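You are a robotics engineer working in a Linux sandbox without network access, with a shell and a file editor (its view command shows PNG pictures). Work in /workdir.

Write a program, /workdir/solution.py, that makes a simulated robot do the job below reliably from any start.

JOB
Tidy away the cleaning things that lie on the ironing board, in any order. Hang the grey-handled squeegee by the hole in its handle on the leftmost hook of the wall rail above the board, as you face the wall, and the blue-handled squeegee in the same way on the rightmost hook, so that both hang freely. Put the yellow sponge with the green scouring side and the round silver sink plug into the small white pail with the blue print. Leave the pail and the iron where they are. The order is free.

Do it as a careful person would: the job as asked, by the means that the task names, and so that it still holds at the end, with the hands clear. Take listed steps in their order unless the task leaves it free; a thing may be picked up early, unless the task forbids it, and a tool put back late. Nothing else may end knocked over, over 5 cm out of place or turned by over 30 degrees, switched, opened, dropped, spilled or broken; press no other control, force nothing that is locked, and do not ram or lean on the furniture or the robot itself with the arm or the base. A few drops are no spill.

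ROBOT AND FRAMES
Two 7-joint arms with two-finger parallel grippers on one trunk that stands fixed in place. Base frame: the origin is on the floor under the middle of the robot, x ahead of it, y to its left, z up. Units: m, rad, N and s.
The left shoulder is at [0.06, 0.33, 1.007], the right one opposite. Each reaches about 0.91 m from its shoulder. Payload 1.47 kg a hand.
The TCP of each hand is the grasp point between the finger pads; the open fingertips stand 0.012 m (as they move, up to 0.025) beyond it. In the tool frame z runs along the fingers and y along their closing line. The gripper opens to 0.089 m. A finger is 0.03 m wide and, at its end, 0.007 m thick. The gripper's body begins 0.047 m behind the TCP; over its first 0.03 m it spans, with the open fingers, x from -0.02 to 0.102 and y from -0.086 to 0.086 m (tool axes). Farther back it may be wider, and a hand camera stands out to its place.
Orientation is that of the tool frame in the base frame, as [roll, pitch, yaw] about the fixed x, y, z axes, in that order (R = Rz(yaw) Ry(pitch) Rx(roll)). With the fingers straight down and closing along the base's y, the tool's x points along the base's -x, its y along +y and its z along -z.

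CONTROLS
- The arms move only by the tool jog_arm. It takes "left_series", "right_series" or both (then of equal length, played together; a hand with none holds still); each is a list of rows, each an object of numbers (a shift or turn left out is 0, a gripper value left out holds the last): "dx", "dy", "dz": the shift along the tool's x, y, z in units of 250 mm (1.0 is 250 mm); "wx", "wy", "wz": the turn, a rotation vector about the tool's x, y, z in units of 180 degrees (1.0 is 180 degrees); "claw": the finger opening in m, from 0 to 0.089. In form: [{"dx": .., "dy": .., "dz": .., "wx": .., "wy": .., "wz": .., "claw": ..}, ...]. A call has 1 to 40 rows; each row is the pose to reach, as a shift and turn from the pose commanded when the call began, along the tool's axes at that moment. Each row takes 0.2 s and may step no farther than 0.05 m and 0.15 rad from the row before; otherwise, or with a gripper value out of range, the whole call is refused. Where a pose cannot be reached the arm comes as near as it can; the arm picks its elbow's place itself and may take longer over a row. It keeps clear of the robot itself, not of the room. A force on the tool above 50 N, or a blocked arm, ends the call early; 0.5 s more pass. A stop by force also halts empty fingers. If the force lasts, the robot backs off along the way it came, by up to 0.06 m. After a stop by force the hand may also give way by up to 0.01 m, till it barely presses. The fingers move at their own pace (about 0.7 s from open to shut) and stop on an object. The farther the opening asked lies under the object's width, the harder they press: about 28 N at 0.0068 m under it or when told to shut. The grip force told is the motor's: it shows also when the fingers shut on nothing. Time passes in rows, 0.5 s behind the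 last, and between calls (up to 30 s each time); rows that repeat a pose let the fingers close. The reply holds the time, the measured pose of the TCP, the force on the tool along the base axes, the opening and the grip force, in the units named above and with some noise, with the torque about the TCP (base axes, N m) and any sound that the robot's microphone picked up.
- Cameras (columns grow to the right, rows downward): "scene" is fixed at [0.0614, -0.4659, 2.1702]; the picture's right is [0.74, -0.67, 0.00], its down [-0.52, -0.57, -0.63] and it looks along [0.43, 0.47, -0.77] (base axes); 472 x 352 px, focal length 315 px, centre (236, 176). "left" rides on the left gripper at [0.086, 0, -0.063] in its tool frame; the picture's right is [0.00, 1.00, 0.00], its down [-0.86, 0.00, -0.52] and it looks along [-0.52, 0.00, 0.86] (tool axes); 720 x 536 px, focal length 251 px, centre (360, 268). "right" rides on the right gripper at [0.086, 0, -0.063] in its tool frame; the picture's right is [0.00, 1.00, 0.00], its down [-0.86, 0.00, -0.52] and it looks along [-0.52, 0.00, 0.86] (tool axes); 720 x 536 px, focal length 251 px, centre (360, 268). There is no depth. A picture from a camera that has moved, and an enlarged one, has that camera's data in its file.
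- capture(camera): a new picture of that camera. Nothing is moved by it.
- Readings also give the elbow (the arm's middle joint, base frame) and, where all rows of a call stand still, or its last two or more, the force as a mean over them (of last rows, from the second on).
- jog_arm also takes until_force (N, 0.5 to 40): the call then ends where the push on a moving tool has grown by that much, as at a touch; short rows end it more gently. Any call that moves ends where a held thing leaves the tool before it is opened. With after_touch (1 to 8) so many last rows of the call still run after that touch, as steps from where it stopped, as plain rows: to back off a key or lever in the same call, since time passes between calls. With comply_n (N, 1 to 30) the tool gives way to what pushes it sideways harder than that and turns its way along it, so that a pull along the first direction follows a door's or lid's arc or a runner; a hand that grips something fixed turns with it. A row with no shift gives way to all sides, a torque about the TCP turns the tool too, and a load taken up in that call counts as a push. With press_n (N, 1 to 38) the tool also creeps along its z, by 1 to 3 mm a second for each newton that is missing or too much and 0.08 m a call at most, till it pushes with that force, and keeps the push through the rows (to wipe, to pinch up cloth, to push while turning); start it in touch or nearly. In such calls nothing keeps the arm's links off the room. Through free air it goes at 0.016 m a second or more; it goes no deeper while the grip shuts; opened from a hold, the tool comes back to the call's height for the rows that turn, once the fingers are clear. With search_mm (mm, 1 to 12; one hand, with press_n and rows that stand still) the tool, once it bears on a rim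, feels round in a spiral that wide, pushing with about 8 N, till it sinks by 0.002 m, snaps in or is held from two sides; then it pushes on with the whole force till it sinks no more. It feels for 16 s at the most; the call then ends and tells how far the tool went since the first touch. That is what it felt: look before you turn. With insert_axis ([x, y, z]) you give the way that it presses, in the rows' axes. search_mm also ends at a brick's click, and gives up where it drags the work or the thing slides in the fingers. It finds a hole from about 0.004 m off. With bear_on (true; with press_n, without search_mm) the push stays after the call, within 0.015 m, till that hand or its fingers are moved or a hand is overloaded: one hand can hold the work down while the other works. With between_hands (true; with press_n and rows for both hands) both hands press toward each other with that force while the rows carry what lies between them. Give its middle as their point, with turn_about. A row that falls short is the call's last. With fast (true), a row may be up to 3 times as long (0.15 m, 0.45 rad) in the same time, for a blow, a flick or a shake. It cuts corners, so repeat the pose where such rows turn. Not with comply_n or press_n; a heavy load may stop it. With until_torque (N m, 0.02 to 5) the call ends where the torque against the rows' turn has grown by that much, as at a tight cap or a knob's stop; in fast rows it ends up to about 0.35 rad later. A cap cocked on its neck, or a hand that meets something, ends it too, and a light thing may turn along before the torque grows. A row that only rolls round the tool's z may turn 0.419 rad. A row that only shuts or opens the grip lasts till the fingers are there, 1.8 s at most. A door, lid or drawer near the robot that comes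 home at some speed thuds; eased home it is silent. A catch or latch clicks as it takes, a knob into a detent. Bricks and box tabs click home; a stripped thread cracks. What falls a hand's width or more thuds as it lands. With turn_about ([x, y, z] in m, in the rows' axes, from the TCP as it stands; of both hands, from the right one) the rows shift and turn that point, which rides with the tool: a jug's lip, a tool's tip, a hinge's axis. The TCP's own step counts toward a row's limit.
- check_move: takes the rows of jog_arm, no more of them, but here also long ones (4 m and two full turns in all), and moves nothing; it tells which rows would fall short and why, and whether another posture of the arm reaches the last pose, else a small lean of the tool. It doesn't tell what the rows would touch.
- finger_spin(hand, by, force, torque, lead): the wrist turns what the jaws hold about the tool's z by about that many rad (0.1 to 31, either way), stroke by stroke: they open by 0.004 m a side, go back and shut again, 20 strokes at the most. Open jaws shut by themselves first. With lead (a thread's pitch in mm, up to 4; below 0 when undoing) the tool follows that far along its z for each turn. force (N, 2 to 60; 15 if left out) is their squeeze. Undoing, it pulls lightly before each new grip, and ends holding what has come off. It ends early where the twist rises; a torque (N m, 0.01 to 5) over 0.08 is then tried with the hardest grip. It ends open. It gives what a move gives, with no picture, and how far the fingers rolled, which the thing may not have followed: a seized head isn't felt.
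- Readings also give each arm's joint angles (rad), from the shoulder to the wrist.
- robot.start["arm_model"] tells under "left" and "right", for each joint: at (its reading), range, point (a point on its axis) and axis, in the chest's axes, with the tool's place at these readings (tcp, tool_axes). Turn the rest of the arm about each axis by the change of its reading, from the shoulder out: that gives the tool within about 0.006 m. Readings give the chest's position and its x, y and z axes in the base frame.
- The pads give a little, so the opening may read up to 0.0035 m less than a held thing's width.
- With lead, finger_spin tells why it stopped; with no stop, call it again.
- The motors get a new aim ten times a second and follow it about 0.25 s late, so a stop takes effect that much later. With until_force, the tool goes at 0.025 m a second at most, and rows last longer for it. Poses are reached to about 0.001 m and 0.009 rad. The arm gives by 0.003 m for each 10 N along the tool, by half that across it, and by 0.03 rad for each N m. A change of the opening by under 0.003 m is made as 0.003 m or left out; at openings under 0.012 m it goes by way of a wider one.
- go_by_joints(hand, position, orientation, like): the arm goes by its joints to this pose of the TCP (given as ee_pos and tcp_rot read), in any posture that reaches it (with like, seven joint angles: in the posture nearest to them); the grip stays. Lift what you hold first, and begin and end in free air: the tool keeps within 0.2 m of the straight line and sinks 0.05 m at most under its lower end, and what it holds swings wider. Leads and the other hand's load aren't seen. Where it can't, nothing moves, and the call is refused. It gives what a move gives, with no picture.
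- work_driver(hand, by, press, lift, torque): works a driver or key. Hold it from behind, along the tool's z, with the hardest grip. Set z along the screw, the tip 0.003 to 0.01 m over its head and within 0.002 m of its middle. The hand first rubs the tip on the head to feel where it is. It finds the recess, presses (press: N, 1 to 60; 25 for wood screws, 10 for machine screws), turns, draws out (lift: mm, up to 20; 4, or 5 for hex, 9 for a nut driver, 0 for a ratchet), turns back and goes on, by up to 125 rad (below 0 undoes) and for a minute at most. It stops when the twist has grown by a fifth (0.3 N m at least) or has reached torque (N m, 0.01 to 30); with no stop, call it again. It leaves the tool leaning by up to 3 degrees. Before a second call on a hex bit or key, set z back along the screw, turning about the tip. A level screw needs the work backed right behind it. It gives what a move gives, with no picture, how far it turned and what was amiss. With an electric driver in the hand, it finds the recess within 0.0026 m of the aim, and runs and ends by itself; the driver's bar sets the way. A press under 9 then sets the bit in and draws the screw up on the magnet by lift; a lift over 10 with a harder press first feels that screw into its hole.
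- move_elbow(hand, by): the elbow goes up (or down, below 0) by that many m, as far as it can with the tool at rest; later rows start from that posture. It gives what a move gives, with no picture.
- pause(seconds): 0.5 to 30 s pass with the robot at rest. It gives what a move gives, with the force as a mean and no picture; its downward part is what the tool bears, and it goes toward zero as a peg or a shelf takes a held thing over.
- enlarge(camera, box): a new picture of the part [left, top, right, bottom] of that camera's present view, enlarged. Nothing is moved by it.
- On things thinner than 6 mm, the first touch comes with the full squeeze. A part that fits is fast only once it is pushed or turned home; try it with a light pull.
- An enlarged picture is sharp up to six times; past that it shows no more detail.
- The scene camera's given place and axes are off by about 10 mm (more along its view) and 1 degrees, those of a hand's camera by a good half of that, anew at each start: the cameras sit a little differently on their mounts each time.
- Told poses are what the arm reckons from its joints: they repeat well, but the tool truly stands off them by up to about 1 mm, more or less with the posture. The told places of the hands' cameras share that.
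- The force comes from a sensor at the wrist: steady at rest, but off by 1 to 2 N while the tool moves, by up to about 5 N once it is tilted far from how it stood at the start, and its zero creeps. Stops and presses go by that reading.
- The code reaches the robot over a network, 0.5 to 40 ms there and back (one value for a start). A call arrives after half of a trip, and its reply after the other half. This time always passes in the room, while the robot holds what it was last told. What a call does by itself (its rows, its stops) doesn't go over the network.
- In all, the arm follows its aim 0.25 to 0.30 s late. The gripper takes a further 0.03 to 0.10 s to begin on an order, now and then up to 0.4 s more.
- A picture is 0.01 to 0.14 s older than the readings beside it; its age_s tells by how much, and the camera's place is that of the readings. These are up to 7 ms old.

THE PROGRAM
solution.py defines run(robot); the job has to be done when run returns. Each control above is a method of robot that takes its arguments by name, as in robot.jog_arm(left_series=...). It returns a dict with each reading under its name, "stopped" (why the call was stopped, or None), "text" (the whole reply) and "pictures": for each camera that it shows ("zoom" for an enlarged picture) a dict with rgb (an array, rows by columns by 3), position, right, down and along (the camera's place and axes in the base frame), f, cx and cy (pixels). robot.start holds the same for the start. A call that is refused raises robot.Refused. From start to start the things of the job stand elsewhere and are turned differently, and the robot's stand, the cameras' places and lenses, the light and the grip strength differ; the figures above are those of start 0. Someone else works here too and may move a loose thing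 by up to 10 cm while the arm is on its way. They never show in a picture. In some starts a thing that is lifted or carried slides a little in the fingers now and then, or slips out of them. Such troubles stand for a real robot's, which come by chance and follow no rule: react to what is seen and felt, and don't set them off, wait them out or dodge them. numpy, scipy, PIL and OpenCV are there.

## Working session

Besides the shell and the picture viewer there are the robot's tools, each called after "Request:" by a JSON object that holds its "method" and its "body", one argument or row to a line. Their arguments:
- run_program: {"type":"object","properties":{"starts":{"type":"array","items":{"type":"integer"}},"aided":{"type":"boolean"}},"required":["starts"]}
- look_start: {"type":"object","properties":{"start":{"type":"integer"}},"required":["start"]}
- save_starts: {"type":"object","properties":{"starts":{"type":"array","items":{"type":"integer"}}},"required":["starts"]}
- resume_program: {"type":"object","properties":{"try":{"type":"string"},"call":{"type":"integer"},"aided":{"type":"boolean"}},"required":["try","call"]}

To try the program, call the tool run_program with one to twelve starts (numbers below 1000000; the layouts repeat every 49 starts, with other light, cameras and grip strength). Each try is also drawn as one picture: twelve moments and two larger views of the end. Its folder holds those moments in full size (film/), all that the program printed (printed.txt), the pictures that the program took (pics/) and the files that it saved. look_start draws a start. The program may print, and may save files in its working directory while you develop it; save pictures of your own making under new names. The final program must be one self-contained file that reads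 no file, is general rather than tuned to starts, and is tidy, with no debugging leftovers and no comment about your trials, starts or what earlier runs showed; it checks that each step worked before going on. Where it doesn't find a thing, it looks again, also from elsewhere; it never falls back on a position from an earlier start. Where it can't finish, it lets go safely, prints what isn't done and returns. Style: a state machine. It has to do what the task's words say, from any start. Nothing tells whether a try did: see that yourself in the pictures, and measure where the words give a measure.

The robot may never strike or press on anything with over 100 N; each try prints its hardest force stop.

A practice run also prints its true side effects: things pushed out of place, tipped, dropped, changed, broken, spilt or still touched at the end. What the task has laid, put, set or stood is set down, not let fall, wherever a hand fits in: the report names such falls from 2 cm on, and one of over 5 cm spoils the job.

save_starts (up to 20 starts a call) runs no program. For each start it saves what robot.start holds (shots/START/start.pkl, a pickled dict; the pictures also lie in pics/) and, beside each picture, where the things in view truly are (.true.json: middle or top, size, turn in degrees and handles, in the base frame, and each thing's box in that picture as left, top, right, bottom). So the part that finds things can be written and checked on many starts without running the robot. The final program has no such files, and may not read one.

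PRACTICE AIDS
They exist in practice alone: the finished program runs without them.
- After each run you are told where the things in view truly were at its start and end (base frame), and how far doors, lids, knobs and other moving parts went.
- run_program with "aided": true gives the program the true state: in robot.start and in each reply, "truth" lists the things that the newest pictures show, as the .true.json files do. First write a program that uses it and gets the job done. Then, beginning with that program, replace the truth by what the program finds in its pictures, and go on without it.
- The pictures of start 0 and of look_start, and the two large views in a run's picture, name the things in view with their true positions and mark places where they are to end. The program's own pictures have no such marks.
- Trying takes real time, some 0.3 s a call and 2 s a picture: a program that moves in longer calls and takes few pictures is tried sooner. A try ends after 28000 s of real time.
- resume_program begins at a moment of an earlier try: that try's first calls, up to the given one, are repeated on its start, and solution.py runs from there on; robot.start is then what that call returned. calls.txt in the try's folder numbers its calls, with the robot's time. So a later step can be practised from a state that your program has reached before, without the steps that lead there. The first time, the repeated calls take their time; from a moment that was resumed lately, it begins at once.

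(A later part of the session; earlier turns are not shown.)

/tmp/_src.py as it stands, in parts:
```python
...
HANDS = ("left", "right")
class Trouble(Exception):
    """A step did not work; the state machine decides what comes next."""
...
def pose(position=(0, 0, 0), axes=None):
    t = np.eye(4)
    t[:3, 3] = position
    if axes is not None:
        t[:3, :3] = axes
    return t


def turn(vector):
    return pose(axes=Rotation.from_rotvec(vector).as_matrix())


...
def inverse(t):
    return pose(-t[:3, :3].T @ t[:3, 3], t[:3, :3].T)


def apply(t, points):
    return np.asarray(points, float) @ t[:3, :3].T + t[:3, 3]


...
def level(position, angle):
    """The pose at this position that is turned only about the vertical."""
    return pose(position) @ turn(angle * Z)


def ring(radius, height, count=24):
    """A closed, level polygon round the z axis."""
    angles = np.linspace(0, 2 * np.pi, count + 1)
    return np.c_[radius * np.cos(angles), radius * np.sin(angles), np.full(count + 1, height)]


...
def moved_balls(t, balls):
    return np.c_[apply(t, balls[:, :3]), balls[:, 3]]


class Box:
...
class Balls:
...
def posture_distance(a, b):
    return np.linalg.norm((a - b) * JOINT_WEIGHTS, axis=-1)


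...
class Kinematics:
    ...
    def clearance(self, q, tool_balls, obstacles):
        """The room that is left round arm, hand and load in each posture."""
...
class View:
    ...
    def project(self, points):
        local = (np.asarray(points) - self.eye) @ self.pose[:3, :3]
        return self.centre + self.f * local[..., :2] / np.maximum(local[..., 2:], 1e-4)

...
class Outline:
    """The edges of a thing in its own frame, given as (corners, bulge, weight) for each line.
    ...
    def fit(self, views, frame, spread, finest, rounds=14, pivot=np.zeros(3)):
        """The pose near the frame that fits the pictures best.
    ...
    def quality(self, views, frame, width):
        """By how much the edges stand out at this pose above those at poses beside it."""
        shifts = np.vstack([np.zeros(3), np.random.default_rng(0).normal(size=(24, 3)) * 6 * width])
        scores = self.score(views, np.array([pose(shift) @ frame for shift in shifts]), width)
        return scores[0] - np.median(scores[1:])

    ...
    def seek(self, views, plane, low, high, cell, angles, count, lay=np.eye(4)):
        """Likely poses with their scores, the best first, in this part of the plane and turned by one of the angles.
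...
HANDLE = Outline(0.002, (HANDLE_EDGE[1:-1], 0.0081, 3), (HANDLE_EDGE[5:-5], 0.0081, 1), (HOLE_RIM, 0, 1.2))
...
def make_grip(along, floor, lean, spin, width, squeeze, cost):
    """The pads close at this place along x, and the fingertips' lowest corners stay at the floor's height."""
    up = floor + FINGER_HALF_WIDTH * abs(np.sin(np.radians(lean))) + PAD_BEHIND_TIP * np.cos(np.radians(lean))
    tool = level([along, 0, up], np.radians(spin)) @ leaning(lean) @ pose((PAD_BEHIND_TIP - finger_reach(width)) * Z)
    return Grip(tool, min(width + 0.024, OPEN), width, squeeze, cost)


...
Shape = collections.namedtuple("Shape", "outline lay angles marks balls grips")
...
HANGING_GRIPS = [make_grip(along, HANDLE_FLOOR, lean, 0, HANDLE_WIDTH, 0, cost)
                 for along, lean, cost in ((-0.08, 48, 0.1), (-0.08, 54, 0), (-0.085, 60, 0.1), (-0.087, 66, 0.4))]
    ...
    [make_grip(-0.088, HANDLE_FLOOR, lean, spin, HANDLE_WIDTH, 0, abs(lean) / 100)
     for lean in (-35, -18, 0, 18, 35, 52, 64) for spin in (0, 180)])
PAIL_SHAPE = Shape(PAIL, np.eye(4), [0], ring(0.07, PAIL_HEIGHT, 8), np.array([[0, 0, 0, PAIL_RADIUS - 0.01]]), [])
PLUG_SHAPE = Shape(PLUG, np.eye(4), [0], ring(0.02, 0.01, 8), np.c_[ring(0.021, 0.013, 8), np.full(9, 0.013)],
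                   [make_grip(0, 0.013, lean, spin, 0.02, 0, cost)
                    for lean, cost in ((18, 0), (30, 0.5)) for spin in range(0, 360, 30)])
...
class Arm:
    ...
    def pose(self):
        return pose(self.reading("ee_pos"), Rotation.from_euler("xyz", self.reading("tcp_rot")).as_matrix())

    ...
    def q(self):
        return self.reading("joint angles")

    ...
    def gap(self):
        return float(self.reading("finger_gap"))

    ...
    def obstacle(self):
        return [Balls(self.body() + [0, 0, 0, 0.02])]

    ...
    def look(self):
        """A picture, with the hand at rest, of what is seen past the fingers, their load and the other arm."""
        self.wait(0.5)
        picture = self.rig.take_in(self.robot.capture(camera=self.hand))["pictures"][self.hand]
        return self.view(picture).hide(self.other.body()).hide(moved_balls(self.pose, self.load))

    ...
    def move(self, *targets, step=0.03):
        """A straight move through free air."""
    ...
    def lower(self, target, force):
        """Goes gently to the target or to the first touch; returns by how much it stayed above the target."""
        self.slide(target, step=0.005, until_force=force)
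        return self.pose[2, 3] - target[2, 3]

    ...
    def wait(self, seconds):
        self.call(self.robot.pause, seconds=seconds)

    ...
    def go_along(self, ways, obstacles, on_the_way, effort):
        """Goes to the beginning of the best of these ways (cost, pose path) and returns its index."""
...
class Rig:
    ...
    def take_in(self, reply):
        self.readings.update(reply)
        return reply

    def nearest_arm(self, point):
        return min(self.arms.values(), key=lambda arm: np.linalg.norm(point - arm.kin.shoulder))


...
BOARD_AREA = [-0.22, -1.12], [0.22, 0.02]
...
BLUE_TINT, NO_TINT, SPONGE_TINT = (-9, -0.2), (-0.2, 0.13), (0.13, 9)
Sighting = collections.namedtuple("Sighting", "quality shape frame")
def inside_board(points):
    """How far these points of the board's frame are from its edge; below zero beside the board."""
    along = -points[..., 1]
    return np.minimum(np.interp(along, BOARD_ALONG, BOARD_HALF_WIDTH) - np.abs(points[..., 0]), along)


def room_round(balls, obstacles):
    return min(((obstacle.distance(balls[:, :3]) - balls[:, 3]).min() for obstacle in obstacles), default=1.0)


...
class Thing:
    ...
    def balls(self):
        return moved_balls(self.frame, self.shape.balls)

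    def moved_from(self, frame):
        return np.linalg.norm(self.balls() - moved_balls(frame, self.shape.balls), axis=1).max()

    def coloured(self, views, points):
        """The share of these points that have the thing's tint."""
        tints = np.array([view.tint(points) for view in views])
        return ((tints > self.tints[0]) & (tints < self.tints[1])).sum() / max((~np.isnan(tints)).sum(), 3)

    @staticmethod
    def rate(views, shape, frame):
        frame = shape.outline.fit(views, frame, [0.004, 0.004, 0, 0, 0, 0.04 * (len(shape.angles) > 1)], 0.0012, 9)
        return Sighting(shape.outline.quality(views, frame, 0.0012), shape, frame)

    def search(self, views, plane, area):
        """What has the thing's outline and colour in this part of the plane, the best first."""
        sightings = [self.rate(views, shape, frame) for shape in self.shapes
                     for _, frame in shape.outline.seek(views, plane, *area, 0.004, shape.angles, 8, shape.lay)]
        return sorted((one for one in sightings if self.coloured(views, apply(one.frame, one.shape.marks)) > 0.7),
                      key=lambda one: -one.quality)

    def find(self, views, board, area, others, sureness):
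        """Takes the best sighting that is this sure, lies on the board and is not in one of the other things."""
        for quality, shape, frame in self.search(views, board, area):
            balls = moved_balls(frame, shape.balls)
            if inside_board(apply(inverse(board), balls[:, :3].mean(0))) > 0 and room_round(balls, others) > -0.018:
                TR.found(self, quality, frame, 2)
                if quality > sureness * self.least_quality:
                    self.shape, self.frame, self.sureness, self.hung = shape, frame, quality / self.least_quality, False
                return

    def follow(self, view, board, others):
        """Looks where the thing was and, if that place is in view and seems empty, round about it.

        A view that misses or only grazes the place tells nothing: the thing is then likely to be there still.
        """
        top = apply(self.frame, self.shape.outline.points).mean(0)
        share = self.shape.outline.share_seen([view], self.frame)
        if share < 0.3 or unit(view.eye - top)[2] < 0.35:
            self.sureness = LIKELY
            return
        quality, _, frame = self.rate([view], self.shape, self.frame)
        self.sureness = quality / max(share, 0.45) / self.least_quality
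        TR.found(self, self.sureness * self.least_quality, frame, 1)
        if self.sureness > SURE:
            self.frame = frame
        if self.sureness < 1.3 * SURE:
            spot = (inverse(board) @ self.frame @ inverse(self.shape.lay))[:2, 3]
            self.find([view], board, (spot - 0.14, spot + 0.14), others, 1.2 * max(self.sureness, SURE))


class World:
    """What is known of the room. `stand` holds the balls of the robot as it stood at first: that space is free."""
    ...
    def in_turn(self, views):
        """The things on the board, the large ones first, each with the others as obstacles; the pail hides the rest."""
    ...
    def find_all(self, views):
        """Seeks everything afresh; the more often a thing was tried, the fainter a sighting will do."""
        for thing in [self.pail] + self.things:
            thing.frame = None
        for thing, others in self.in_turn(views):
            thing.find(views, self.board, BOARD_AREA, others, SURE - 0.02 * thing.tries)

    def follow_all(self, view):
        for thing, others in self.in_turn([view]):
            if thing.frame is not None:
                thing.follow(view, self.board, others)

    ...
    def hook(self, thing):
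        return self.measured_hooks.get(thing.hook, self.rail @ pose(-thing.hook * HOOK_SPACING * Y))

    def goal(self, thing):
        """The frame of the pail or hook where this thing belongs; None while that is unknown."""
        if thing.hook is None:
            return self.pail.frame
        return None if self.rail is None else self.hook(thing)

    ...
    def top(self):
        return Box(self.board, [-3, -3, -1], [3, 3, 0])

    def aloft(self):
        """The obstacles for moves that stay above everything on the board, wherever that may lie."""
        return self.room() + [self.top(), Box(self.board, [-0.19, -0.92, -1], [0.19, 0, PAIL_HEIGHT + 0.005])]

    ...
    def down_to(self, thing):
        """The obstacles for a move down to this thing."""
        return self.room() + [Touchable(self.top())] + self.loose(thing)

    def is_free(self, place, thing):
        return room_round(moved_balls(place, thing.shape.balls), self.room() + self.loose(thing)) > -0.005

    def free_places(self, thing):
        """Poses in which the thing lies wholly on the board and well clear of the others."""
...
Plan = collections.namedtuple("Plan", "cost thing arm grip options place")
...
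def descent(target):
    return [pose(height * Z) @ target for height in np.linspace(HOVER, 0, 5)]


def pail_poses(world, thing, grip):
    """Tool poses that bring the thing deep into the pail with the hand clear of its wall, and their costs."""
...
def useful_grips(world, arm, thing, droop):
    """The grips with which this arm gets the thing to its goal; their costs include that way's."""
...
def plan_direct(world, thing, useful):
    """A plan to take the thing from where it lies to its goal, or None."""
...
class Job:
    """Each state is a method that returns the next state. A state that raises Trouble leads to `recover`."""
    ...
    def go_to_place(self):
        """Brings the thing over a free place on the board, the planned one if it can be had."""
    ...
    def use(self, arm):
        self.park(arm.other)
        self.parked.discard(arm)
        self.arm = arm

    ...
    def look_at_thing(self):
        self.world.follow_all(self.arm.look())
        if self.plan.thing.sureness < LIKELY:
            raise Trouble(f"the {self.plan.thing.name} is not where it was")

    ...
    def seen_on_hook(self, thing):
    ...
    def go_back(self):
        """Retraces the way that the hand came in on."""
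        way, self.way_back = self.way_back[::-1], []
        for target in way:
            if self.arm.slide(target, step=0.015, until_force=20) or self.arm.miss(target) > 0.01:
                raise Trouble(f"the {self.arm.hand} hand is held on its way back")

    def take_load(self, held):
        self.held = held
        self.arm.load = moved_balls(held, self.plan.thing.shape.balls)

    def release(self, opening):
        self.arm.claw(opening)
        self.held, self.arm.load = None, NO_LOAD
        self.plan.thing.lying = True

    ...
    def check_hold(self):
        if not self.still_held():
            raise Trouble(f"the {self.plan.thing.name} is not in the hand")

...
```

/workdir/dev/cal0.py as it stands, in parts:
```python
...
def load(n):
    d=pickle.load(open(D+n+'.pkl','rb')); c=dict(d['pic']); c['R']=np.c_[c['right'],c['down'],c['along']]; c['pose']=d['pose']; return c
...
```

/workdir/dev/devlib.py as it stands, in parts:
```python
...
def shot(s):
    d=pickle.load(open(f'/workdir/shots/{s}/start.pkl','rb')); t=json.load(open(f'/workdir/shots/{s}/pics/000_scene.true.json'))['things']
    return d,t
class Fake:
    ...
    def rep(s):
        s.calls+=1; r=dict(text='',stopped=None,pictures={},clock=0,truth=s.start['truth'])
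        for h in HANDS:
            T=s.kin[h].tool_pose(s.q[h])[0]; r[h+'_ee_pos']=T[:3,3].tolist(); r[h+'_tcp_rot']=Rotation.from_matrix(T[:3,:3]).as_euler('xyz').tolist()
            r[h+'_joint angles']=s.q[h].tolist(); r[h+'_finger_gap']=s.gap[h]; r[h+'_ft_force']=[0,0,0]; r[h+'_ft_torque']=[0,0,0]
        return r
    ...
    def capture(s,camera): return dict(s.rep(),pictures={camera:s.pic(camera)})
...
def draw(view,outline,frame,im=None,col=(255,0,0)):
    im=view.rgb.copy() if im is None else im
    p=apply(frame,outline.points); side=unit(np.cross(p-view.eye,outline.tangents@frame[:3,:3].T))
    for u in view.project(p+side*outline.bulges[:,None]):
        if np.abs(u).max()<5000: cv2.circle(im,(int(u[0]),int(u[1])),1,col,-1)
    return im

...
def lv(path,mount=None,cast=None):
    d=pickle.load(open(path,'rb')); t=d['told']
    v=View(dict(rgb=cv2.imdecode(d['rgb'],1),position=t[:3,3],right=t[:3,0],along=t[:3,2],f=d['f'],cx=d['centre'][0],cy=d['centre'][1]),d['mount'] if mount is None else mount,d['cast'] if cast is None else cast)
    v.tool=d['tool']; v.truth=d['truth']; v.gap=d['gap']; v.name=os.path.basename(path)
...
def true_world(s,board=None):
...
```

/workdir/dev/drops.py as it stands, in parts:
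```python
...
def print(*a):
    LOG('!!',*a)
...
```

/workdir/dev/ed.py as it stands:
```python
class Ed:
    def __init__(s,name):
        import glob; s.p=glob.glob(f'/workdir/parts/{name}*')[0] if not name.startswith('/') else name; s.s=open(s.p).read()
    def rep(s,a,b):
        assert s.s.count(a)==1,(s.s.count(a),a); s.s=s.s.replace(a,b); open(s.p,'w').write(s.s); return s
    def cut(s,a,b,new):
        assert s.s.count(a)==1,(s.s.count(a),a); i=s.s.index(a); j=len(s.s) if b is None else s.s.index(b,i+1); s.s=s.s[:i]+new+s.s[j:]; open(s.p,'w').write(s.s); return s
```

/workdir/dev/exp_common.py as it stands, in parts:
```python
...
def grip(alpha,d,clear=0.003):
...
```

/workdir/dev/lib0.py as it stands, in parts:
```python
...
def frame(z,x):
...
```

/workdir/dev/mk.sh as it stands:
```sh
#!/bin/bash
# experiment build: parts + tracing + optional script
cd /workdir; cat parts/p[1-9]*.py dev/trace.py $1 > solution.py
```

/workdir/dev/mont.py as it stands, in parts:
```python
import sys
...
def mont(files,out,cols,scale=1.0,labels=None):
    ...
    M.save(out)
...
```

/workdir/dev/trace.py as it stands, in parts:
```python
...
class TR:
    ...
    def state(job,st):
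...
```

View /workdir/view/a.png

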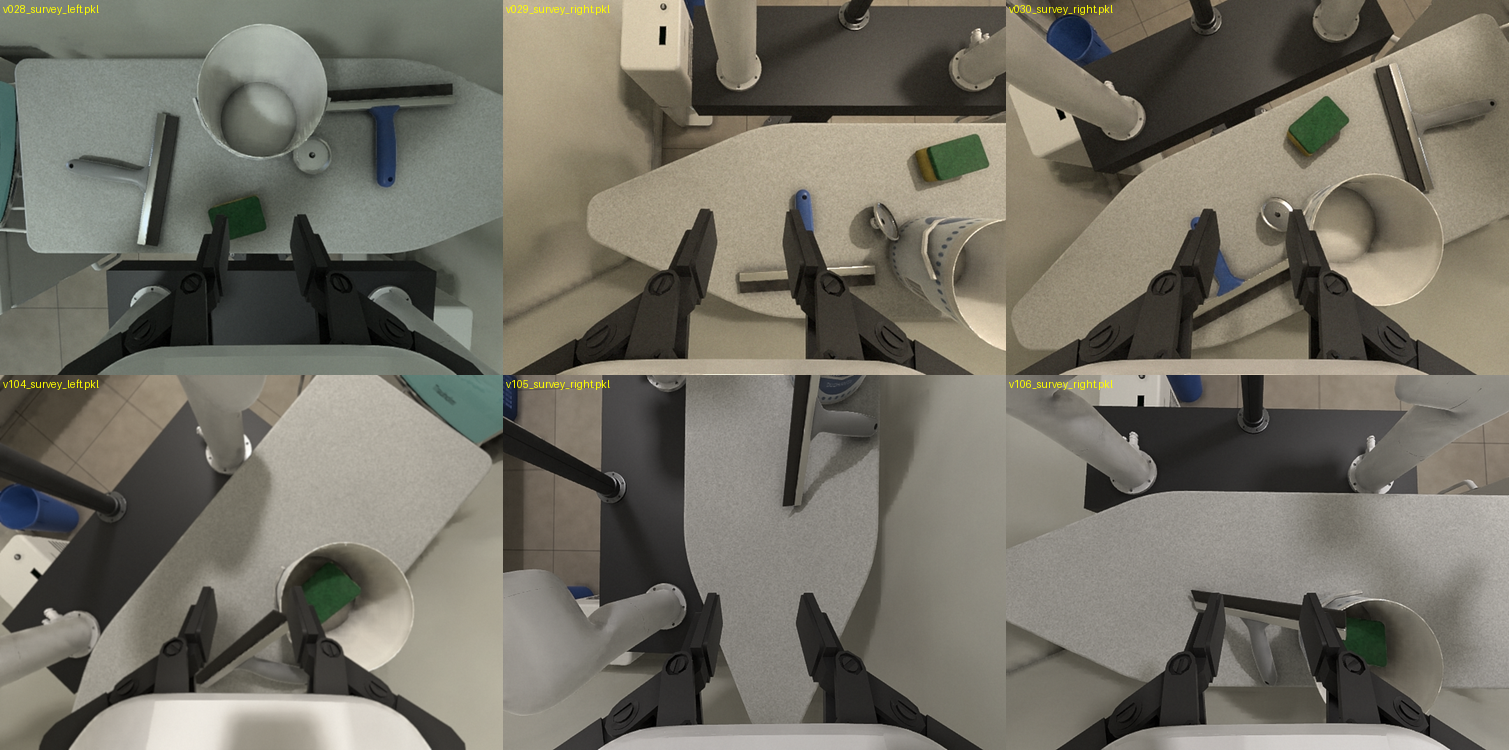

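```bash
cd /workdir && python - <<'EOF'
import sys; sys.path.insert(0,'dev')
from ed import Ed
e=Ed('p2')
e.rep('''    def clearance(self, q, tool_balls, obstacles):
        """The room that is left round arm, hand and load in each posture."""''','''    def clearances(self, q, tool_balls, obstacles):
        """For each posture: the room from arm, hand and load to each obstacle, and to each part of the robot itself."""''')
e.rep('''        room = np.full(len(q), 1.0)
        for obstacle''','''        rooms = []
        for obstacle''')
e.rep('room = np.minimum(room, (obstacle.distance','rooms.append((obstacle.distance').rep('room = np.minimum(room, (part.distance','rooms.append((part.distance')
e.rep('''room = np.minimum(room, gaps.min((1, 2)) - 0.01)
        return room
''','''rooms.append(gaps.min((1, 2)) - 0.01)
        return np.transpose(rooms)
''').rep(', and to each part of the robot itself."""',' and to each part of the robot."""')
e=Ed('p6')
e.rep('self.kin.clearance(after, tool_balls, obstacles))','self.kin.clearances(after, tool_balls, obstacles).min(1))')
e.rep('''or None: two random trees grow till they meet."""''','''or None: two random trees grow till they meet.

        Only near an end that is itself close to an obstacle may the route come close to that one.
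        """''')
e.rep('self.kin.clearance(np.array([start, goal])','self.kin.clearances(np.array([start, goal])')
e.cut('            needed = np.minimum(0.03','            return (q[max(blocked','''            needed = np.minimum(0.03, np.minimum(ends[0] + 0.04 * posture_distance(q, start)[:, None],
                                                 ends[1] + 0.04 * posture_distance(q, goal)[:, None]) - 0.004)
            blocked = np.flatnonzero((self.kin.clearances(q, balls, obstacles) < needed).any(1))
''')
e=Ed('p7')
e.rep('balls[:, :3].mean(0))) > 0 and','balls[:, :3].mean(0))) > 0.01 and')
e.rep('''        hanging = [Box(self.hook(thing), [-0.035 if thing.done else -0.18, -0.135, -0.18], [1, 0.135, 0])
                   for thing in self.things if thing.hung]
''','''        hanging = [Box(self.hook(thing), [-depth, -0.135, -0.18], [1, 0.135, 0])
                   for thing in self.things if thing.hung for depth in ([0.035] if thing.done else [0.035, 0.18])]
''')
e=Ed('p9')
e.cut('''        """Looks whether the things that do not lie''','''    # choosing and taking''','''        """Looks whether the things that were not found on the board are where they belong."""
        world = self.world
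        for thing in world.things:
            if thing.frame is None and not thing.done and world.goal(thing) is not None:
                self.use(self.rig.nearest_arm(world.goal(thing)[:3, 3]))
                self.look_at_goal(thing)
        return self.choose

''')
e.rep('''    # the pail

''','''    def confirm(self):
        """Looks whether the thing that was just let go is where it belongs."""
        self.look_at_goal(self.plan.thing)
        if not self.plan.thing.done:
            raise Trouble(f"the {self.plan.thing.name} is not seen where it belongs")
        return self.choose

    # the pail

''')
e.rep('''        self.go_back()
        return self.check_goals''','''        self.go_back()
        return self.confirm''').rep('''        self.arm.wait(2)
        return self.check_goals''','''        self.arm.wait(2)
        return self.confirm''')
e.rep('''    def seen_in_pail(self, thing):''','''    def look_at_goal(self, thing):
        thing.done = self.seen_in_pail(thing) if thing.hook is None else self.seen_on_hook(thing)
        thing.lying = not thing.done

    def seen_in_pail(self, thing):''')
e.cut('''        """Brings the thing over a free place''','''    def confirm(self)''','''        """Brings the thing over a free place on the board, if possible the planned one, and if possible level."""
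        arm, world, thing = self.arm, self.world, self.plan.thing
        planned = thing.frame if self.plan.place is None else self.plan.place
        free = world.free_places(thing)
        places = [planned, *free[self.rig.random.permutation(len(free))[:200]]]
        choices = [(cost + 5 * (place is not planned or self.retries % 2), place, place @ grip_pose)
                   for place in places if world.is_free(place, thing)
                   for cost, grip_pose in ((0, inverse(self.held)), (3, self.plan.grip.pose))]
        ways = [(cost, descent(tool)) for cost, _, tool in choices]
        _, thing.frame, self.goal = choices[arm.go_along(ways, world.down_to(thing), world.aloft(), 5000)]
        world.follow_all(arm.look())
        if not world.is_free(thing.frame, thing):
            raise Trouble(f"the place for the {thing.name} is no longer free")
        return self.set_down

    def set_down(self):
        arm = self.arm
        self.check_hold()
        self.way_back = [arm.aim]
        arm.move(pose((arm.aim[2, 3] - self.goal[2, 3]) * Z) @ self.goal)
        early = max(-room_round(moved_balls(self.goal, arm.load), [self.world.top()]), 0)
        if arm.lower(self.goal, 4.0) > early + 0.006:
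            raise Trouble(f"the {self.plan.thing.name} met something over the board")
        self.release(self.plan.grip.opening)
        self.go_back()
        self.look_at_thing()
        return self.choose

''')
e.cut('''        """Sets what is still held down on''','''            self.way_back = [arm.aim]
            arm.lower(pose(-height''','''        """Sets what is still held down on the nearest part of the board, or on whatever lies there."""
        arm = self.arm
        self.go_back()
        if self.held is not None:
            board = self.world.board
            *spot, height = apply(inverse(board) @ arm.pose, arm.load[:, :3].mean(0))
            arm.move(pose(board[:3, :2] @ (np.clip(spot, [-0.1, -0.75], [0.08, -0.18]) - spot)) @ arm.aim)
''')
EOF
bash dev/final.sh; cat > /tmp/t1.py <<'EOF'
import sys; sys.path.insert(0,'dev')
from devlib import *
d,t=shot(320%49); st=pickle.load(open('runs/043_start320/state.pkl','rb')); print([k for k in st if not k.startswith(('left','right'))])
f=Fake(d,t); job=Job(f); job.world=w=true_world(320%49)
for h in HANDS: f.q[h]=np.array(st[h+'_joint angles']); f.gap[h]=st[h+'_finger_gap']
job.rig.take_in(f.rep()); arm=job.arm=job.rig.arms['left']; arm.aim=arm.pose
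for th in w.things: th.lying=False
g=w.things[2]; job.plan=Plan(0,g,arm,HANGING_GRIPS[-1],[],None); job.take_load(pickle.load(open(glob.glob('runs/042_start320/v097*')[0],'rb'))['held'])
World.follow_all=lambda *a:None; job.retries=4
t0=time.time(); job.go_to_place(); print(time.time()-t0,g.frame[:3,3],job.goal[:3,3], room_round(moved_balls(job.goal, arm.load), [w.top()]), room_round(g.balls(),[w.top()]),room_round(w.plug.balls(),[w.top()]),room_round(w.sponge.balls(),[w.top()]))
V=[lv(glob.glob(f'runs/042_start327/v{n:03d}*')[0]) for n in (27,28,29,30,35,36,37,38,127,128,129,130)]
ims=[]
for v in V:
    u=v.project(np.array([0.466,-0.057,0.896])).astype(int); im=cv2.getRectSubPix(v.rgb,(90,90),tuple(map(float,u))); ims.append(cv2.resize(im,(225,225),interpolation=cv2.INTER_CUBIC))
mont(ims,'view/a.png',6,1.0,[v.name[:4] for v in V])
EOF
python /tmp/t1.py
```

```text
UNDEFINED top self
unused local seek {'total'}
write-only attrs set()
1908 lines ok
['stopped', 'text', 'clock', 'chest position', 'chest axes', '5.53 times; it has an f, cx and cy of its own', 'arm_model']
1.237569808959961 [0.2106 0.3115 0.893 ] [0.3119 0.3239 0.9057] -0.0226611000335719 -0.011999999999999993 1.214306433183765e-17 -0.000999999999999987
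```

View /workdir/view/a.png

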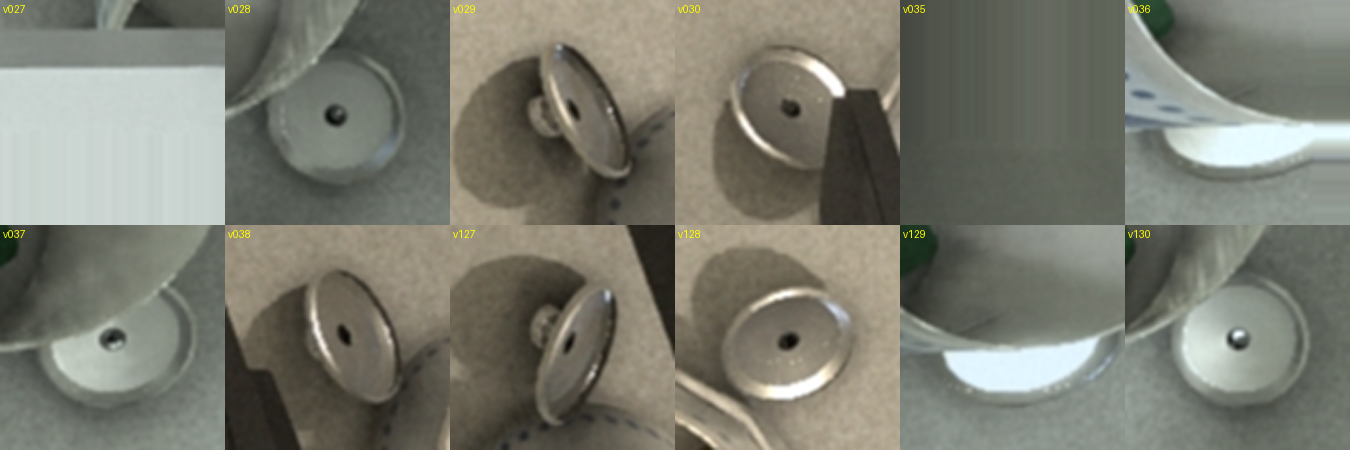

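```bash
cd /workdir && python - <<'EOF'
import sys; sys.path.insert(0,'dev')
from ed import Ed
e=Ed('p9')
e.rep('''        arm = self.arm
        self.check_hold()
        self.way_back = [arm.aim]''','''        arm, thing, top = self.arm, self.plan.thing, [self.world.top()]
        self.check_hold()
        self.way_back = [arm.aim]''')
e.rep('''        early = max(-room_round(moved_balls(self.goal, arm.load), [self.world.top()]), 0)
        if arm.lower(self.goal, 4.0) > early + 0.006:
            raise Trouble(f"the {self.plan.thing.name} met''','''        dip = room_round(thing.balls(), top) - room_round(moved_balls(self.goal, arm.load), top)
        if arm.lower(self.goal, 4.0) > max(dip, 0) + 0.012:
            raise Trouble(f"the {thing.name} met''')
EOF
cat > /tmp/t2.py <<'EOF'
import sys; sys.path.insert(0,'dev')
from devlib import *
V=[lv(glob.glob(f'runs/042_start327/v{n:03d}*')[0]) for n in (28,29,30,38,127,128,130)]
for r,z in((0.0335,0.003),(0.0275,0),(0.029,0),(0.005,0),(0.0055,0.003)):
    O=Outline(0.003,(ring(0.0335,0.003),0,3),(ring(r,z),0,1))
    best=max((O.fit(V,level([0.466,-0.057,0.896],a)@turn(np.radians(140)*Y)@pose(-0.014*Z),[0.003,0.003,0.003,0.2,0.2,0],0.001) for a in np.arange(0,6.28,0.5)),key=lambda f:O.quality(V,f,0.0012))
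    print(r,z,best[:3,3],best[:3,2],np.degrees(np.arccos(-best[2,2])),O.quality(V,best,0.0012),apply(best,0.014*Z))
EOF
OMP_NUM_THREADS=1 python /tmp/t2.py
```

```text
0.0335 0.003 [ 0.4619 -0.0505  0.9079] [ 0.2969 -0.5558 -0.7765] 39.059476920010695 0.2633631611654832 [ 0.4661 -0.0582  0.897 ]
0.0275 0 [ 0.4618 -0.0503  0.9083] [ 0.2811 -0.5472 -0.7884] 37.96774221291584 0.21805579410455533 [ 0.4658 -0.058   0.8973]
0.029 0 [ 0.4619 -0.0503  0.9081] [ 0.2801 -0.5494 -0.7872] 38.0775158059696 0.22768565081592834 [ 0.4658 -0.058   0.897 ]
0.005 0 [ 0.4618 -0.0505  0.9086] [ 0.2962 -0.5571 -0.7758] 39.12159546513253 0.2291975824536267 [ 0.4659 -0.0583  0.8977]
0.0055 0.003 [ 0.4622 -0.0515  0.9063] [ 0.3749 -0.5167 -0.7697] 39.670930610984904 0.268494919781657 [ 0.4674 -0.0587  0.8955]
```

```bash
cd /workdir && cp -r parts parts_043 && python - <<'EOF'
import sys; sys.path.insert(0,'dev')
from ed import Ed
e=Ed('p5')
e.rep('''for spin in range(0, 360, 30)])
''','''for spin in range(0, 360, 30)])
ON_ITS_KNOB = pose(0.029 * Z) @ turn(np.radians(141) * Y)
OVERTURNED_PLUG_SHAPE = Shape(
    Outline(0.005, *((apply(ON_ITS_KNOB, ring(radius, 0.003)), 0, weight) for radius, weight in ((0.0335, 3), (0.0055, 1)))),
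    np.eye(4), np.radians(np.arange(0, 360, 30)), apply(ON_ITS_KNOB, ring(0.02, 0, 8)),
    moved_balls(ON_ITS_KNOB, np.vstack([np.c_[ring(0.028, 0.004, 12), np.full(13, 0.007)], [0, 0, 0.017, 0.011]])),
    [make_grip(0, 0.016, lean, spin, 0.067, 0, abs(lean) / 80) for lean in (0, 15, -15, 30) for spin in (0, 180)])
''')
e=Ed('p7')
e.rep('[PLUG_SHAPE], NO_TINT','[PLUG_SHAPE, OVERTURNED_PLUG_SHAPE], NO_TINT')
e.rep('0.04 * (len(shape.angles) > 1)], 0.0012, 9)','np.ptp(shape.angles[:2]) / 2], 0.0012, 9)')
EOF
cat > /tmp/t3.py <<'EOF'
import sys; sys.path.insert(0,'dev')
import devlib; from devlib import *
def go(r,s):
    fs=sorted(glob.glob(f'runs/{r}_start{s}/v*_survey_*')); w=true_world(s%49); out=[]
    for i in range(0,len(fs) if s==327 else 4,4):
        V=[lv(f) for f in fs[i:i+4]]; w.find_all(V); t0=time.time()
        S=w.plug.search(V,w.board,BOARD_AREA)
        a=next((x for x in S if x.shape is PLUG_SHAPE),None); b=next((x for x in S if x.shape is not PLUG_SHAPE),None)
        f=lambda x: 'None' if x is None else '%.2f %s %.0f'%(x.quality,x.frame[:2,3].round(3),np.degrees(np.arctan2(x.frame[1,0],x.frame[0,0])))
        out.append(f'{s} {os.path.basename(fs[i])[:4]} up {f(a)} | over {f(b)}  {time.time()-t0:.1f}s')
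    return '\n'.join(out)
from multiprocessing import Pool
jobs=[('042',327)]+[tuple(map(lambda x:x,(d[5:8],int(d.split('start')[1])))) for d in sorted(glob.glob('runs/037*'))]
print('\n'.join(Pool(4).starmap(go,jobs)))
EOF
OMP_NUM_THREADS=1 python /tmp/t3.py
```

```text
327 v013 up 0.21 [ 0.316 -0.05 ] 1 | over 0.16 [ 0.322 -0.044] -132  2.5s
327 v020 up 0.23 [ 0.327 -0.114] 1 | over 0.16 [ 0.571 -0.282] 171  2.4s
327 v027 up 0.09 [ 0.578 -0.288] 1 | over 0.19 [ 0.465 -0.054] 177  2.4s
327 v036 up 0.11 [ 0.467 -0.059] 1 | over 0.29 [ 0.462 -0.051] -47  1.2s
327 v045 up 0.09 [ 0.565 -0.087] 1 | over 0.29 [ 0.462 -0.051] -59  1.1s
327 v053 up 0.10 [ 0.468 -0.057] 1 | over 0.28 [ 0.462 -0.051] -63  1.1s
327 v092 up 0.12 [0.309 0.465] 1 | over 0.30 [ 0.462 -0.05 ] -62  1.1s
327 v127 up 0.10 [0.634 0.527] 1 | over 0.28 [ 0.462 -0.051] -60  1.2s
327 v133 up 0.15 [0.308 0.462] 1 | over 0.29 [ 0.462 -0.05 ] -60  1.2s
327 v137 up 0.14 [ 0.468 -0.058] 1 | over 0.27 [ 0.462 -0.051] -61  1.2s
327 v141 up 0.09 [0.394 0.51 ] 1 | over 0.29 [ 0.462 -0.051] -53  1.2s
198 v013 up 0.25 [ 0.351 -0.142] 0 | over 0.14 [ 0.357 -0.138] -81  2.3s
200 v013 up 0.20 [ 0.303 -0.251] 0 | over 0.14 [ 0.309 -0.246] -83  2.5s
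201 v013 up 0.22 [ 0.264 -0.082] 0 | over 0.15 [0.449 0.323] -79  2.4s
206 v013 up 0.24 [ 0.337 -0.045] -0 | over 0.13 [ 0.476 -0.279] 97  2.5s
207 v013 up 0.22 [ 0.197 -0.285] -0 | over 0.15 [ 0.21 -0.29] 166  2.5s
208 v013 up 0.25 [ 0.203 -0.026] 0 | over 0.18 [ 0.209 -0.022] -92  2.5s
211 v013 up 0.17 [ 0.324 -0.05 ] 1 | over 0.18 [ 0.488 -0.173] 164  2.4s
213 v013 up 0.23 [ 0.305 -0.062] 0 | over 0.17 [0.51  0.186] 172  2.3s
215 v013 up 0.21 [ 0.457 -0.077] 0 | over 0.12 [ 0.467 -0.082] 164  2.3s
216 v013 up 0.25 [ 0.386 -0.1  ] -1 | over 0.14 [ 0.394 -0.105] 139  1.2s
```

```bash
cd /workdir && python - <<'EOF'
import sys; sys.path.insert(0,'dev')
from ed import Ed
e=Ed('p5')
e.cut('OVERTURNED_PLUG_SHAPE = Shape(','\n\ndef sponge_shape','''OVERTURNED_PLUG_SHAPE = Shape(
    Outline(0.005, (apply(ON_ITS_KNOB, ring(0.0335, 0.003)), 0, 3), (apply(ON_ITS_KNOB, ring(0.0055, 0.003)), 0, 1)),
    np.eye(4), np.radians(np.arange(0, 360, 30)), apply(ON_ITS_KNOB, ring(0.02, 0, 8)),
    moved_balls(ON_ITS_KNOB, np.vstack([np.c_[ring(0.028, 0.004, 12), np.full(13, 0.007)], [0, 0, 0.017, 0.011]])),
    [make_grip(0, 0.016 - abs(skew) / 6000, lean, spin + skew, 0.067, 0, abs(lean) / 80 + abs(skew) / 40)
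     for skew in (0, 28, -28, 55, -55) for lean in (0, 20, -20) for spin in (0, 180)], credit=0.62)
''')
e.rep('''Shape = collections.namedtuple("Shape", "outline lay angles marks balls grips")''','''# A rare way, whose outline also fits other edges by chance, has less `credit`.
Shape = collections.namedtuple("Shape", "outline lay angles marks balls grips credit", defaults=[1])''')
Ed('p7').rep('Sighting(shape.outline.quality(','Sighting(shape.credit * shape.outline.quality(')
EOF
cat > /tmp/t4.py <<'EOF'
import sys; sys.path.insert(0,'dev')
from devlib import *
d,t=shot(33); f=Fake(d,t); job=Job(f); w=true_world(33)
for th in w.things[1:]: th.lying=False
p=w.plug; p.shape=OVERTURNED_PLUG_SHAPE; p.frame=level([0.462,-0.051,0.879],np.radians(-60))
for done in (0,1):
    w.sponge.done=done
    print([round(float((pp[0][1]@inverse(g.pose))[2,3]-0.879),3) if (pp:=pail_poses(w,p,g)) else None for g in p.shape.grips[::2]])
    t0=time.time(); u={a:useful_grips(w,a,p,0) for a in job.rig.arms.values()}; pl=plan_direct(w,p,u); print(time.time()-t0,pl and (pl.cost,pl.arm.hand,pl.grip.pose))
open('dev/shim.py','w').write('''

_run=run
def run(robot):
    global locate_board
    locate_board=lambda views: np.array(%r)
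    robot.start["pictures"]={h:robot.capture(camera=h)["pictures"][h] for h in HANDS}
    _run(robot)
'''%w.board.tolist())
EOF
OMP_NUM_THREADS=1 python /tmp/t4.py; bash dev/mk.sh dev/shim.py
```

```text
[0.033, 0.03, 0.03, 0.037, 0.036, 0.035, 0.037, 0.036, 0.035, 0.04, 0.038, 0.039, 0.04, 0.038, 0.039]
2.878594160079956 (np.float64(5.13597042971134), 'right', array([[ 0.539 , -0.8192, -0.1962,  0.0022],
       [-0.7698, -0.5736,  0.2802, -0.0031],
       [-0.342 ,  0.    , -0.9397,  0.0298],
       [ 0.    ,  0.    ,  0.    ,  1.    ]]))
[0.037, 0.034, 0.042, 0.037, 0.036, 0.041, 0.037, 0.036, 0.041, 0.042, 0.04, 0.042, 0.042, 0.04, 0.042]
2.9669129848480225 (np.float64(3.667446699495204), 'left', array([[ 0.539 , -0.8192, -0.1962,  0.0022],
       [-0.7698, -0.5736,  0.2802, -0.0031],
       [-0.342 ,  0.    , -0.9397,  0.0298],
       [ 0.    ,  0.    ,  0.    ,  1.    ]]))
```

Request:
{"method": "resume_program", "body": {
  "try": "042_start327",
  "call": 873
}}

```text
start 327: the program ran to its end; ended at 2438 s after 690 calls; force stops 1, the hardest at 50 N; side effects: squeegee was dropped, not set down; squeegee was dropped, not set down; sponge was dropped, not set down; sponge was let fall 16 cm into its place; picture: runs/044_start327/film.png
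truly, at the start (base frame, m): plug middle [0.316, -0.05, 0.893], turned 12.0 degrees; yogurt pail middle [0.53, 0.041, 0.937], turned -90.0 degrees; squeegee middle [0.43, 0.302, 0.892], turned 169.0 degrees; left laundry hook rail hook top [0.69, 0.0, 1.555], turned -90.0 degrees; squeegee middle [0.5, -0.192, 0.892], turned -87.0 degrees; right laundry hook rail hook top [0.69, -0.5, 1.555], turned -90.0 degrees; sponge middle [0.349, 0.08, 0.895], turned 106.0 degrees; wool wash bottle middle [0.506, 0.457, 1.465], turned -117.0 degrees; cedar balls box middle [0.497, 0.568, 1.43], turned -93.0 degrees; wool wash bottle middle [0.602, 0.456, 1.465], turned -98.0 degrees; cedar balls box middle [0.577, 0.569, 1.43], turned -89.0 degrees; iron heat dial middle [0.475, 0.57, 0.939], turned to 0.0 degrees (shut 0.0, open 270.0); pail handle middle [0.483, 0.041, 0.949], turned to -0.0 degrees (shut 0.0, open 200.0); iron middle [0.46, 0.57, 0.936], turned 0.0 degrees
truly, at the end (base frame, m): plug middle [0.539, 0.014, 0.9], turned 86.0 degrees; yogurt pail middle [0.532, 0.044, 0.937], turned -89.0 degrees; squeegee middle [0.685, 0.0, 1.472], turned 89.0 degrees; left laundry hook rail hook top [0.69, 0.0, 1.555], turned -90.0 degrees; squeegee middle [0.686, -0.5, 1.472], turned 82.0 degrees; right laundry hook rail hook top [0.69, -0.5, 1.555], turned -90.0 degrees; sponge middle [0.523, 0.061, 0.901], turned 25.0 degrees; cedar balls box middle [0.497, 0.568, 1.43], turned -93.0 degrees; wool wash bottle middle [0.506, 0.457, 1.465], turned -117.0 degrees
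truly, parts that move: iron heat dial turns from 0 (shut) to 270 (open) degrees: 0 at the start, 0 to 0 on the way, 0 at the end; pail handle turns from 0 (shut) to 200 (open) degrees: -0 at the start, -0 to -0 on the way, -0 at the end
the way to the sink plug is planned anew
the way to the sink plug is planned anew
the way to the sink plug is planned anew
the way to the sink plug is planned anew
the way to the sink plug is planned anew
the way to the sink plug is planned anew
grasp: the sink plug is not in the hand
the sink plug has slipped from the hand
align: the grey squeegee is not where it was
align: the hand met something over the grey squeegee
grasp: the fingers did not close on the grey squeegee
grasp: the fingers did not close on the grey squeegee
grasp: the fingers did not close on the grey squeegee
grasp: the fingers did not close on the grey squeegee
align: the hand met something over the grey squeegee
align: the grey squeegee is not where it was
the way to the grey squeegee is planned anew
align: the grey squeegee is not where it was
the way to the grey squeegee is planned anew
align: the hand met something over the grey squeegee
not done: grey squeegee
```

```bash
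cd /workdir && bash dev/final.sh | tail -1; awk '/> survey/,0' runs/044_start327/log.txt | grep -v "jog\|JOINT" | cut -c1-110 | head -70 | tr '\n' '|' | tr -s ' '
```

```text
1916 lines ok
> survey t=1415 call 60| view 13| view 14| view 15| view 16| found pail q0.41 [0.532 0.0399] 1 searched| found grey squeegee q0.19 [ 0.4124 -0.1625] -0 searched| found sink plug q0.18 [ 0.4617 -0.051 ] -51 searched|> check_goals t=1443 call 77| view 17| found pail q0.41 [0.5316 0.0399] 1 | # sponge share 0.57| view 18| # hangs [ 0.1 -0.1 0.3 -115.3 0.5 -3.5] 0.38|> choose t=1488 call 99|> approach t=1488 call 99 sink plug left lean -20 cost 4.0 |> align t=1510 call 105| view 19| found pail q0.45 [0.5307 0.0414] 1 | found sink plug q0.19 [ 0.461 -0.055] -50 | view 20| found sink plug q0.14 [ 0.4665 -0.0616] -83 | found sink plug q0.11 [ 0.4665 -0.0617] -83 searched|> withdraw t=1517 call 111|!! the way to the sink plug is planned anew|> choose t=1522 call 112|> approach t=1522 call 112 sink plug left lean -20 cost 2.0 |> align t=1527 call 114| view 21| found pail q0.41 [0.5309 0.0412] 1 | found sink plug q0.16 [ 0.4605 -0.0557] -49 | found sink plug q0.17 [ 0.4607 -0.0567] -44 searched|> withdraw t=1528 call 116|!! the way to the sink plug is planned anew|> choose t=1528 call 116|> approach t=1528 call 116 sink plug left lean -20 cost 3.3 |> align t=1533 call 118| view 22| found pail q0.45 [0.531 0.0417] 1 | found sink plug q0.17 [ 0.461 -0.0553] -49 | found sink plug q0.17 [ 0.4609 -0.0553] -49 searched| view 23| found sink plug q0.15 [ 0.4688 -0.0613] -85 | found sink plug q0.09 [ 0.4693 -0.069 ] -71 searched|> withdraw t=1540 call 124|!! the way to the sink plug is planned anew|> choose t=1545 call 125|> approach t=1545 call 125 sink plug left lean -20 cost 2.0 |> align t=1550 call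 127| view 24| found pail q0.42 [0.5306 0.0411] 1 | found sink plug q0.17 [ 0.4597 -0.0561] -49 | found sink plug q0.17 [ 0.4598 -0.056 ] -49 searched|> withdraw t=1552 call 129|!! the way to the sink plug is planned anew|> choose t=1552 call 129|> approach t=1552 call 129 sink plug left lean -20 cost 3.3 |> align t=1557 call 131| view 25| found pail q0.45 [0.5312 0.0415] 1 | found sink plug q0.17 [ 0.4612 -0.0555] -48 | found sink plug q0.17 [ 0.4612 -0.0555] -48 searched| view 26| found sink plug q0.14 [ 0.4679 -0.0613] -84 | found sink plug q0.09 [ 0.4712 -0.0637] 1 searched|> withdraw t=1565 call 137|!! the way to the sink plug is planned anew|> choose t=1569 call 138|> approach t=1569 call 138 sink plug left lean -20 cost 2.0 |> align t=1574 call 140|
```

```bash
cd /workdir && nproc; cat > /tmp/t5.py <<'EOF'
import sys; sys.path.insert(0,'dev')
import devlib; from devlib import *
def go(d):
    s=int(d.split('start')[1]); fs=sorted(glob.glob(f'{d}/v*_survey_*'))[:4]; w=true_world(s%49); tw=true_world(s%49); out=[]
    V=[lv(f) for f in fs]; w.pail.frame=None
    for th,_ in w.in_turn(V):
        if th is w.pail: th.find(V,w.board,BOARD_AREA,[],1); continue
        if th is w.sponge: continue
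        t=tw.things[w.things.index(th)]
        for q,sh,f in th.search(V,w.board,BOARD_AREA):
            b=moved_balls(f,sh.balls)
            if inside_board(apply(inverse(w.board),b[:,:3].mean(0)))<0.01: continue
            dist=np.linalg.norm(f[:3,3]-t.frame[:3,3]); ok=dist<0.012 and '044' not in d
            if not ok and dist<0.05: continue
            if not ok and room_round(b,[Balls(o.balls()) for o in [tw.pail]+tw.things if o is not t])<-0.018 and '044' not in d: continue
            if th is w.plug: 
                if sh is PLUG_SHAPE: out.append((th.name,ok,s,q,Outline(0.003,(ring(0.0272, 0.007), 0, 1.2), (ring(0.006, 0.022, 12), 0.004, 1)).quality(V,f,0.0012)))
            else: out.append((th.name,ok,s,q,HANDLE.quality(V,f,0.0012)))
    return out
from multiprocessing import Pool
R=sum(Pool(os.cpu_count() if os.cpu_count()<8 else 8).map(go,sorted(glob.glob('runs/03[1457]*')+glob.glob('runs/04[24]*'))),[])
for n in sorted({r[0] for r in R}):
    T={}
    for r in R:
        if r[0]==n and r[1]: T.setdefault(r[2],r)
    F=[r for r in R if r[0]==n and not r[1]]; fmt=lambda L:' '.join('%d:%.2f/%.2f'%r[2:] for r in L)
    print(n,len(T),'\n true low q',fmt(sorted(T.values(),key=lambda r:r[3])[:6]),'\n true low part',fmt(sorted(T.values(),key=lambda r:r[4])[:6]),'\n false high q',fmt(sorted(F,key=lambda r:-r[3])[:8]),'\n false high min',fmt(sorted(F,key=lambda r:-min(r[3],2*r[4]))[:6]))
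EOF
OMP_NUM_THREADS=1 python /tmp/t5.py
```

```text
2
blue squeegee 39 
 true low q 139:0.17/0.21 243:0.24/0.22 238:0.26/0.31 237:0.29/0.31 131:0.29/0.31 217:0.29/0.36 
 true low part 209:0.32/0.21 139:0.17/0.21 231:0.33/0.22 243:0.24/0.22 289:0.36/0.23 132:0.31/0.26 
 false high q 212:0.13/0.04 282:0.06/0.03 
 false high min 212:0.13/0.04 282:0.06/0.03
grey squeegee 40 
 true low q 139:0.22/0.13 209:0.24/0.07 289:0.25/0.10 221:0.26/0.21 121:0.26/0.16 203:0.27/0.20 
 true low part 209:0.24/0.07 289:0.25/0.10 216:0.29/0.12 139:0.22/0.13 300:0.27/0.13 237:0.32/0.14 
 false high q 320:0.26/0.00 124:0.24/0.02 327:0.23/0.01 199:0.22/0.03 236:0.22/0.04 199:0.21/0.03 327:0.21/0.01 327:0.20/0.02 
 false high min 300:0.18/0.15 203:0.14/0.06 209:0.11/0.15 236:0.22/0.04 141:0.09/0.04 231:0.07/0.05
sink plug 40 
 true low q 139:0.11/0.12 243:0.12/0.09 211:0.17/0.17 120:0.17/0.16 212:0.18/0.14 289:0.18/0.17 
 true low part 243:0.12/0.09 200:0.20/0.11 139:0.11/0.12 215:0.21/0.14 207:0.22/0.14 238:0.23/0.14 
 false high q 144:0.18/0.13 236:0.17/0.09 327:0.10/0.00 327:0.08/0.06 236:0.07/-0.02 201:0.07/0.05 131:0.06/0.06 243:0.06/0.04 
 false high min 144:0.18/0.13 236:0.17/0.09 327:0.08/0.06 201:0.07/0.05 131:0.06/0.06 243:0.06/0.04
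```

```bash
cd /workdir && python - <<'EOF'
import sys; sys.path.insert(0,'dev')
from ed import Ed
e=Ed('p5')
e.rep('''# A rare way, whose outline also fits other edges by chance, has less `credit`.
Shape = collections.namedtuple("Shape", "outline lay angles marks balls grips credit", defaults=[1])''','''# An outline that also fits other edges by chance has less `credit`, or a `detail` that has to be seen by itself.
Shape = collections.namedtuple("Shape", "outline lay angles marks balls grips credit detail", defaults=[1, None])''')
e.rep('for lean in (-35, -18, 0, 18, 35, 52, 64) for spin in (0, 180)])','for lean in (-35, -18, 0, 18, 35, 52, 64) for spin in (0, 180)], detail=HANDLE)')
e=Ed('p7')
e.cut('''    @staticmethod
    def rate(''','    def find(self, views','''    @staticmethod
    def rate(views, shape, frame, most_turn):
        spread = [0.004, 0.004, 0, 0, 0, min(np.ptp(shape.angles[:2]) / 2, most_turn)]
        frame = shape.outline.fit(views, frame, spread, 0.0012, 9)
        return shape.credit * shape.outline.quality(views, frame, 0.0012), frame

    def search(self, views, plane, area):
        """What has the thing's outline and colour in this part of the plane, the best first."""
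        sightings = []
        for shape in self.shapes:
            for _, guess in shape.outline.seek(views, plane, *area, 0.004, shape.angles, 8, shape.lay):
                quality, frame = self.rate(views, shape, guess, np.pi)
                if shape.detail:
                    quality = min(quality, 3.5 * shape.detail.quality(views, frame, 0.0012))
                if self.coloured(views, apply(frame, shape.marks)) > 0.7:
                    sightings.append(Sighting(quality, shape, frame))
        return sorted(sightings, key=lambda one: -one.quality)

''')
e.rep('quality, _, frame = self.rate([view], self.shape, self.frame)','quality, frame = self.rate([view], self.shape, self.frame, 0.04)')
EOF
cat > /tmp/t6.py <<'EOF'
import sys; sys.path.insert(0,'dev')
from devlib import *
w=true_world(33); p=w.plug; ims=[]
for th in w.things[1:]: th.lying=False
for seq in ((19,20),(22,23),(28,29,30)):
    p.shape=OVERTURNED_PLUG_SHAPE; p.frame=level([0.4617,-0.051,0.879],np.radians(-51))
    for n in seq:
        v=lv(glob.glob(f'runs/044_start327/v{n:03d}*')[0]); b=p.frame; w.follow_all(v); print(v.name,'%.2f'%p.sureness,p.frame[:2,3],np.degrees(np.arctan2(p.frame[1,0],p.frame[0,0])).round(),p.moved_from(b).round(4))
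        if n>27: ims.append(draw(v,p.shape.outline,p.frame)[150:500,180:540])
mont(ims,'view/a.png',3,1.2,['a','b','c'])
EOF
OMP_NUM_THREADS=1 python /tmp/t6.py; grep "calibration\|# gap\|# left\|plug in pail\|approach.*plug" runs/044_start327/log.txt | head -20
```

```text
v019_align_left.pkl 1.41 [ 0.4607 -0.0553] -49.0 0.0051
v020_align_left.pkl 0.68 [ 0.4607 -0.0553] -49.0 0.0
v022_align_left.pkl 1.43 [ 0.4608 -0.0556] -49.0 0.0055
v023_align_left.pkl 0.62 [ 0.4608 -0.0556] -49.0 0.0
v028_align_left.pkl 1.41 [ 0.4608 -0.0561] -47.0 0.0066
v029_align_left.pkl 0.64 [ 0.4608 -0.0561] -47.0 0.0
v030_align_left.pkl 0.55 [ 0.4608 -0.0561] -47.0 0.0
  # calibration 886 6 [  2.3   3.7   4.2  -5.2   5.1  -3.8 879. ] 0.11
  # calibration 987 6 [ -5.7  -0.2  -4.5  -2.7   6.4   0.6 878.6] 0.07
> approach t=1488 call 99 sink plug left lean -20 cost 4.0 
> approach t=1522 call 112 sink plug left lean -20 cost 2.0 
> approach t=1528 call 116 sink plug left lean -20 cost 3.3 
> approach t=1545 call 125 sink plug left lean -20 cost 2.0 
> approach t=1552 call 129 sink plug left lean -20 cost 3.3 
> approach t=1569 call 138 sink plug left lean -20 cost 2.0 
> approach t=1576 call 142 sink plug left lean -20 cost 3.3 
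  # gap 0.0396 27.8
> approach t=1634 call 185 sink plug right lean -20 cost 2.5 
  # gap 0.0664 27.7
  # left 0.0008010403327449733 [ 0.5 -0.2  2.5]
  # plug in pail [0.15 0.14 0.14 0.12 0.11 0.11 0.1  0.09 0.08]
  # gap 0.0 20.9
  # gap 0.0 23.0
  # gap 0.0 21.1
  # gap 0.0 22.9
```

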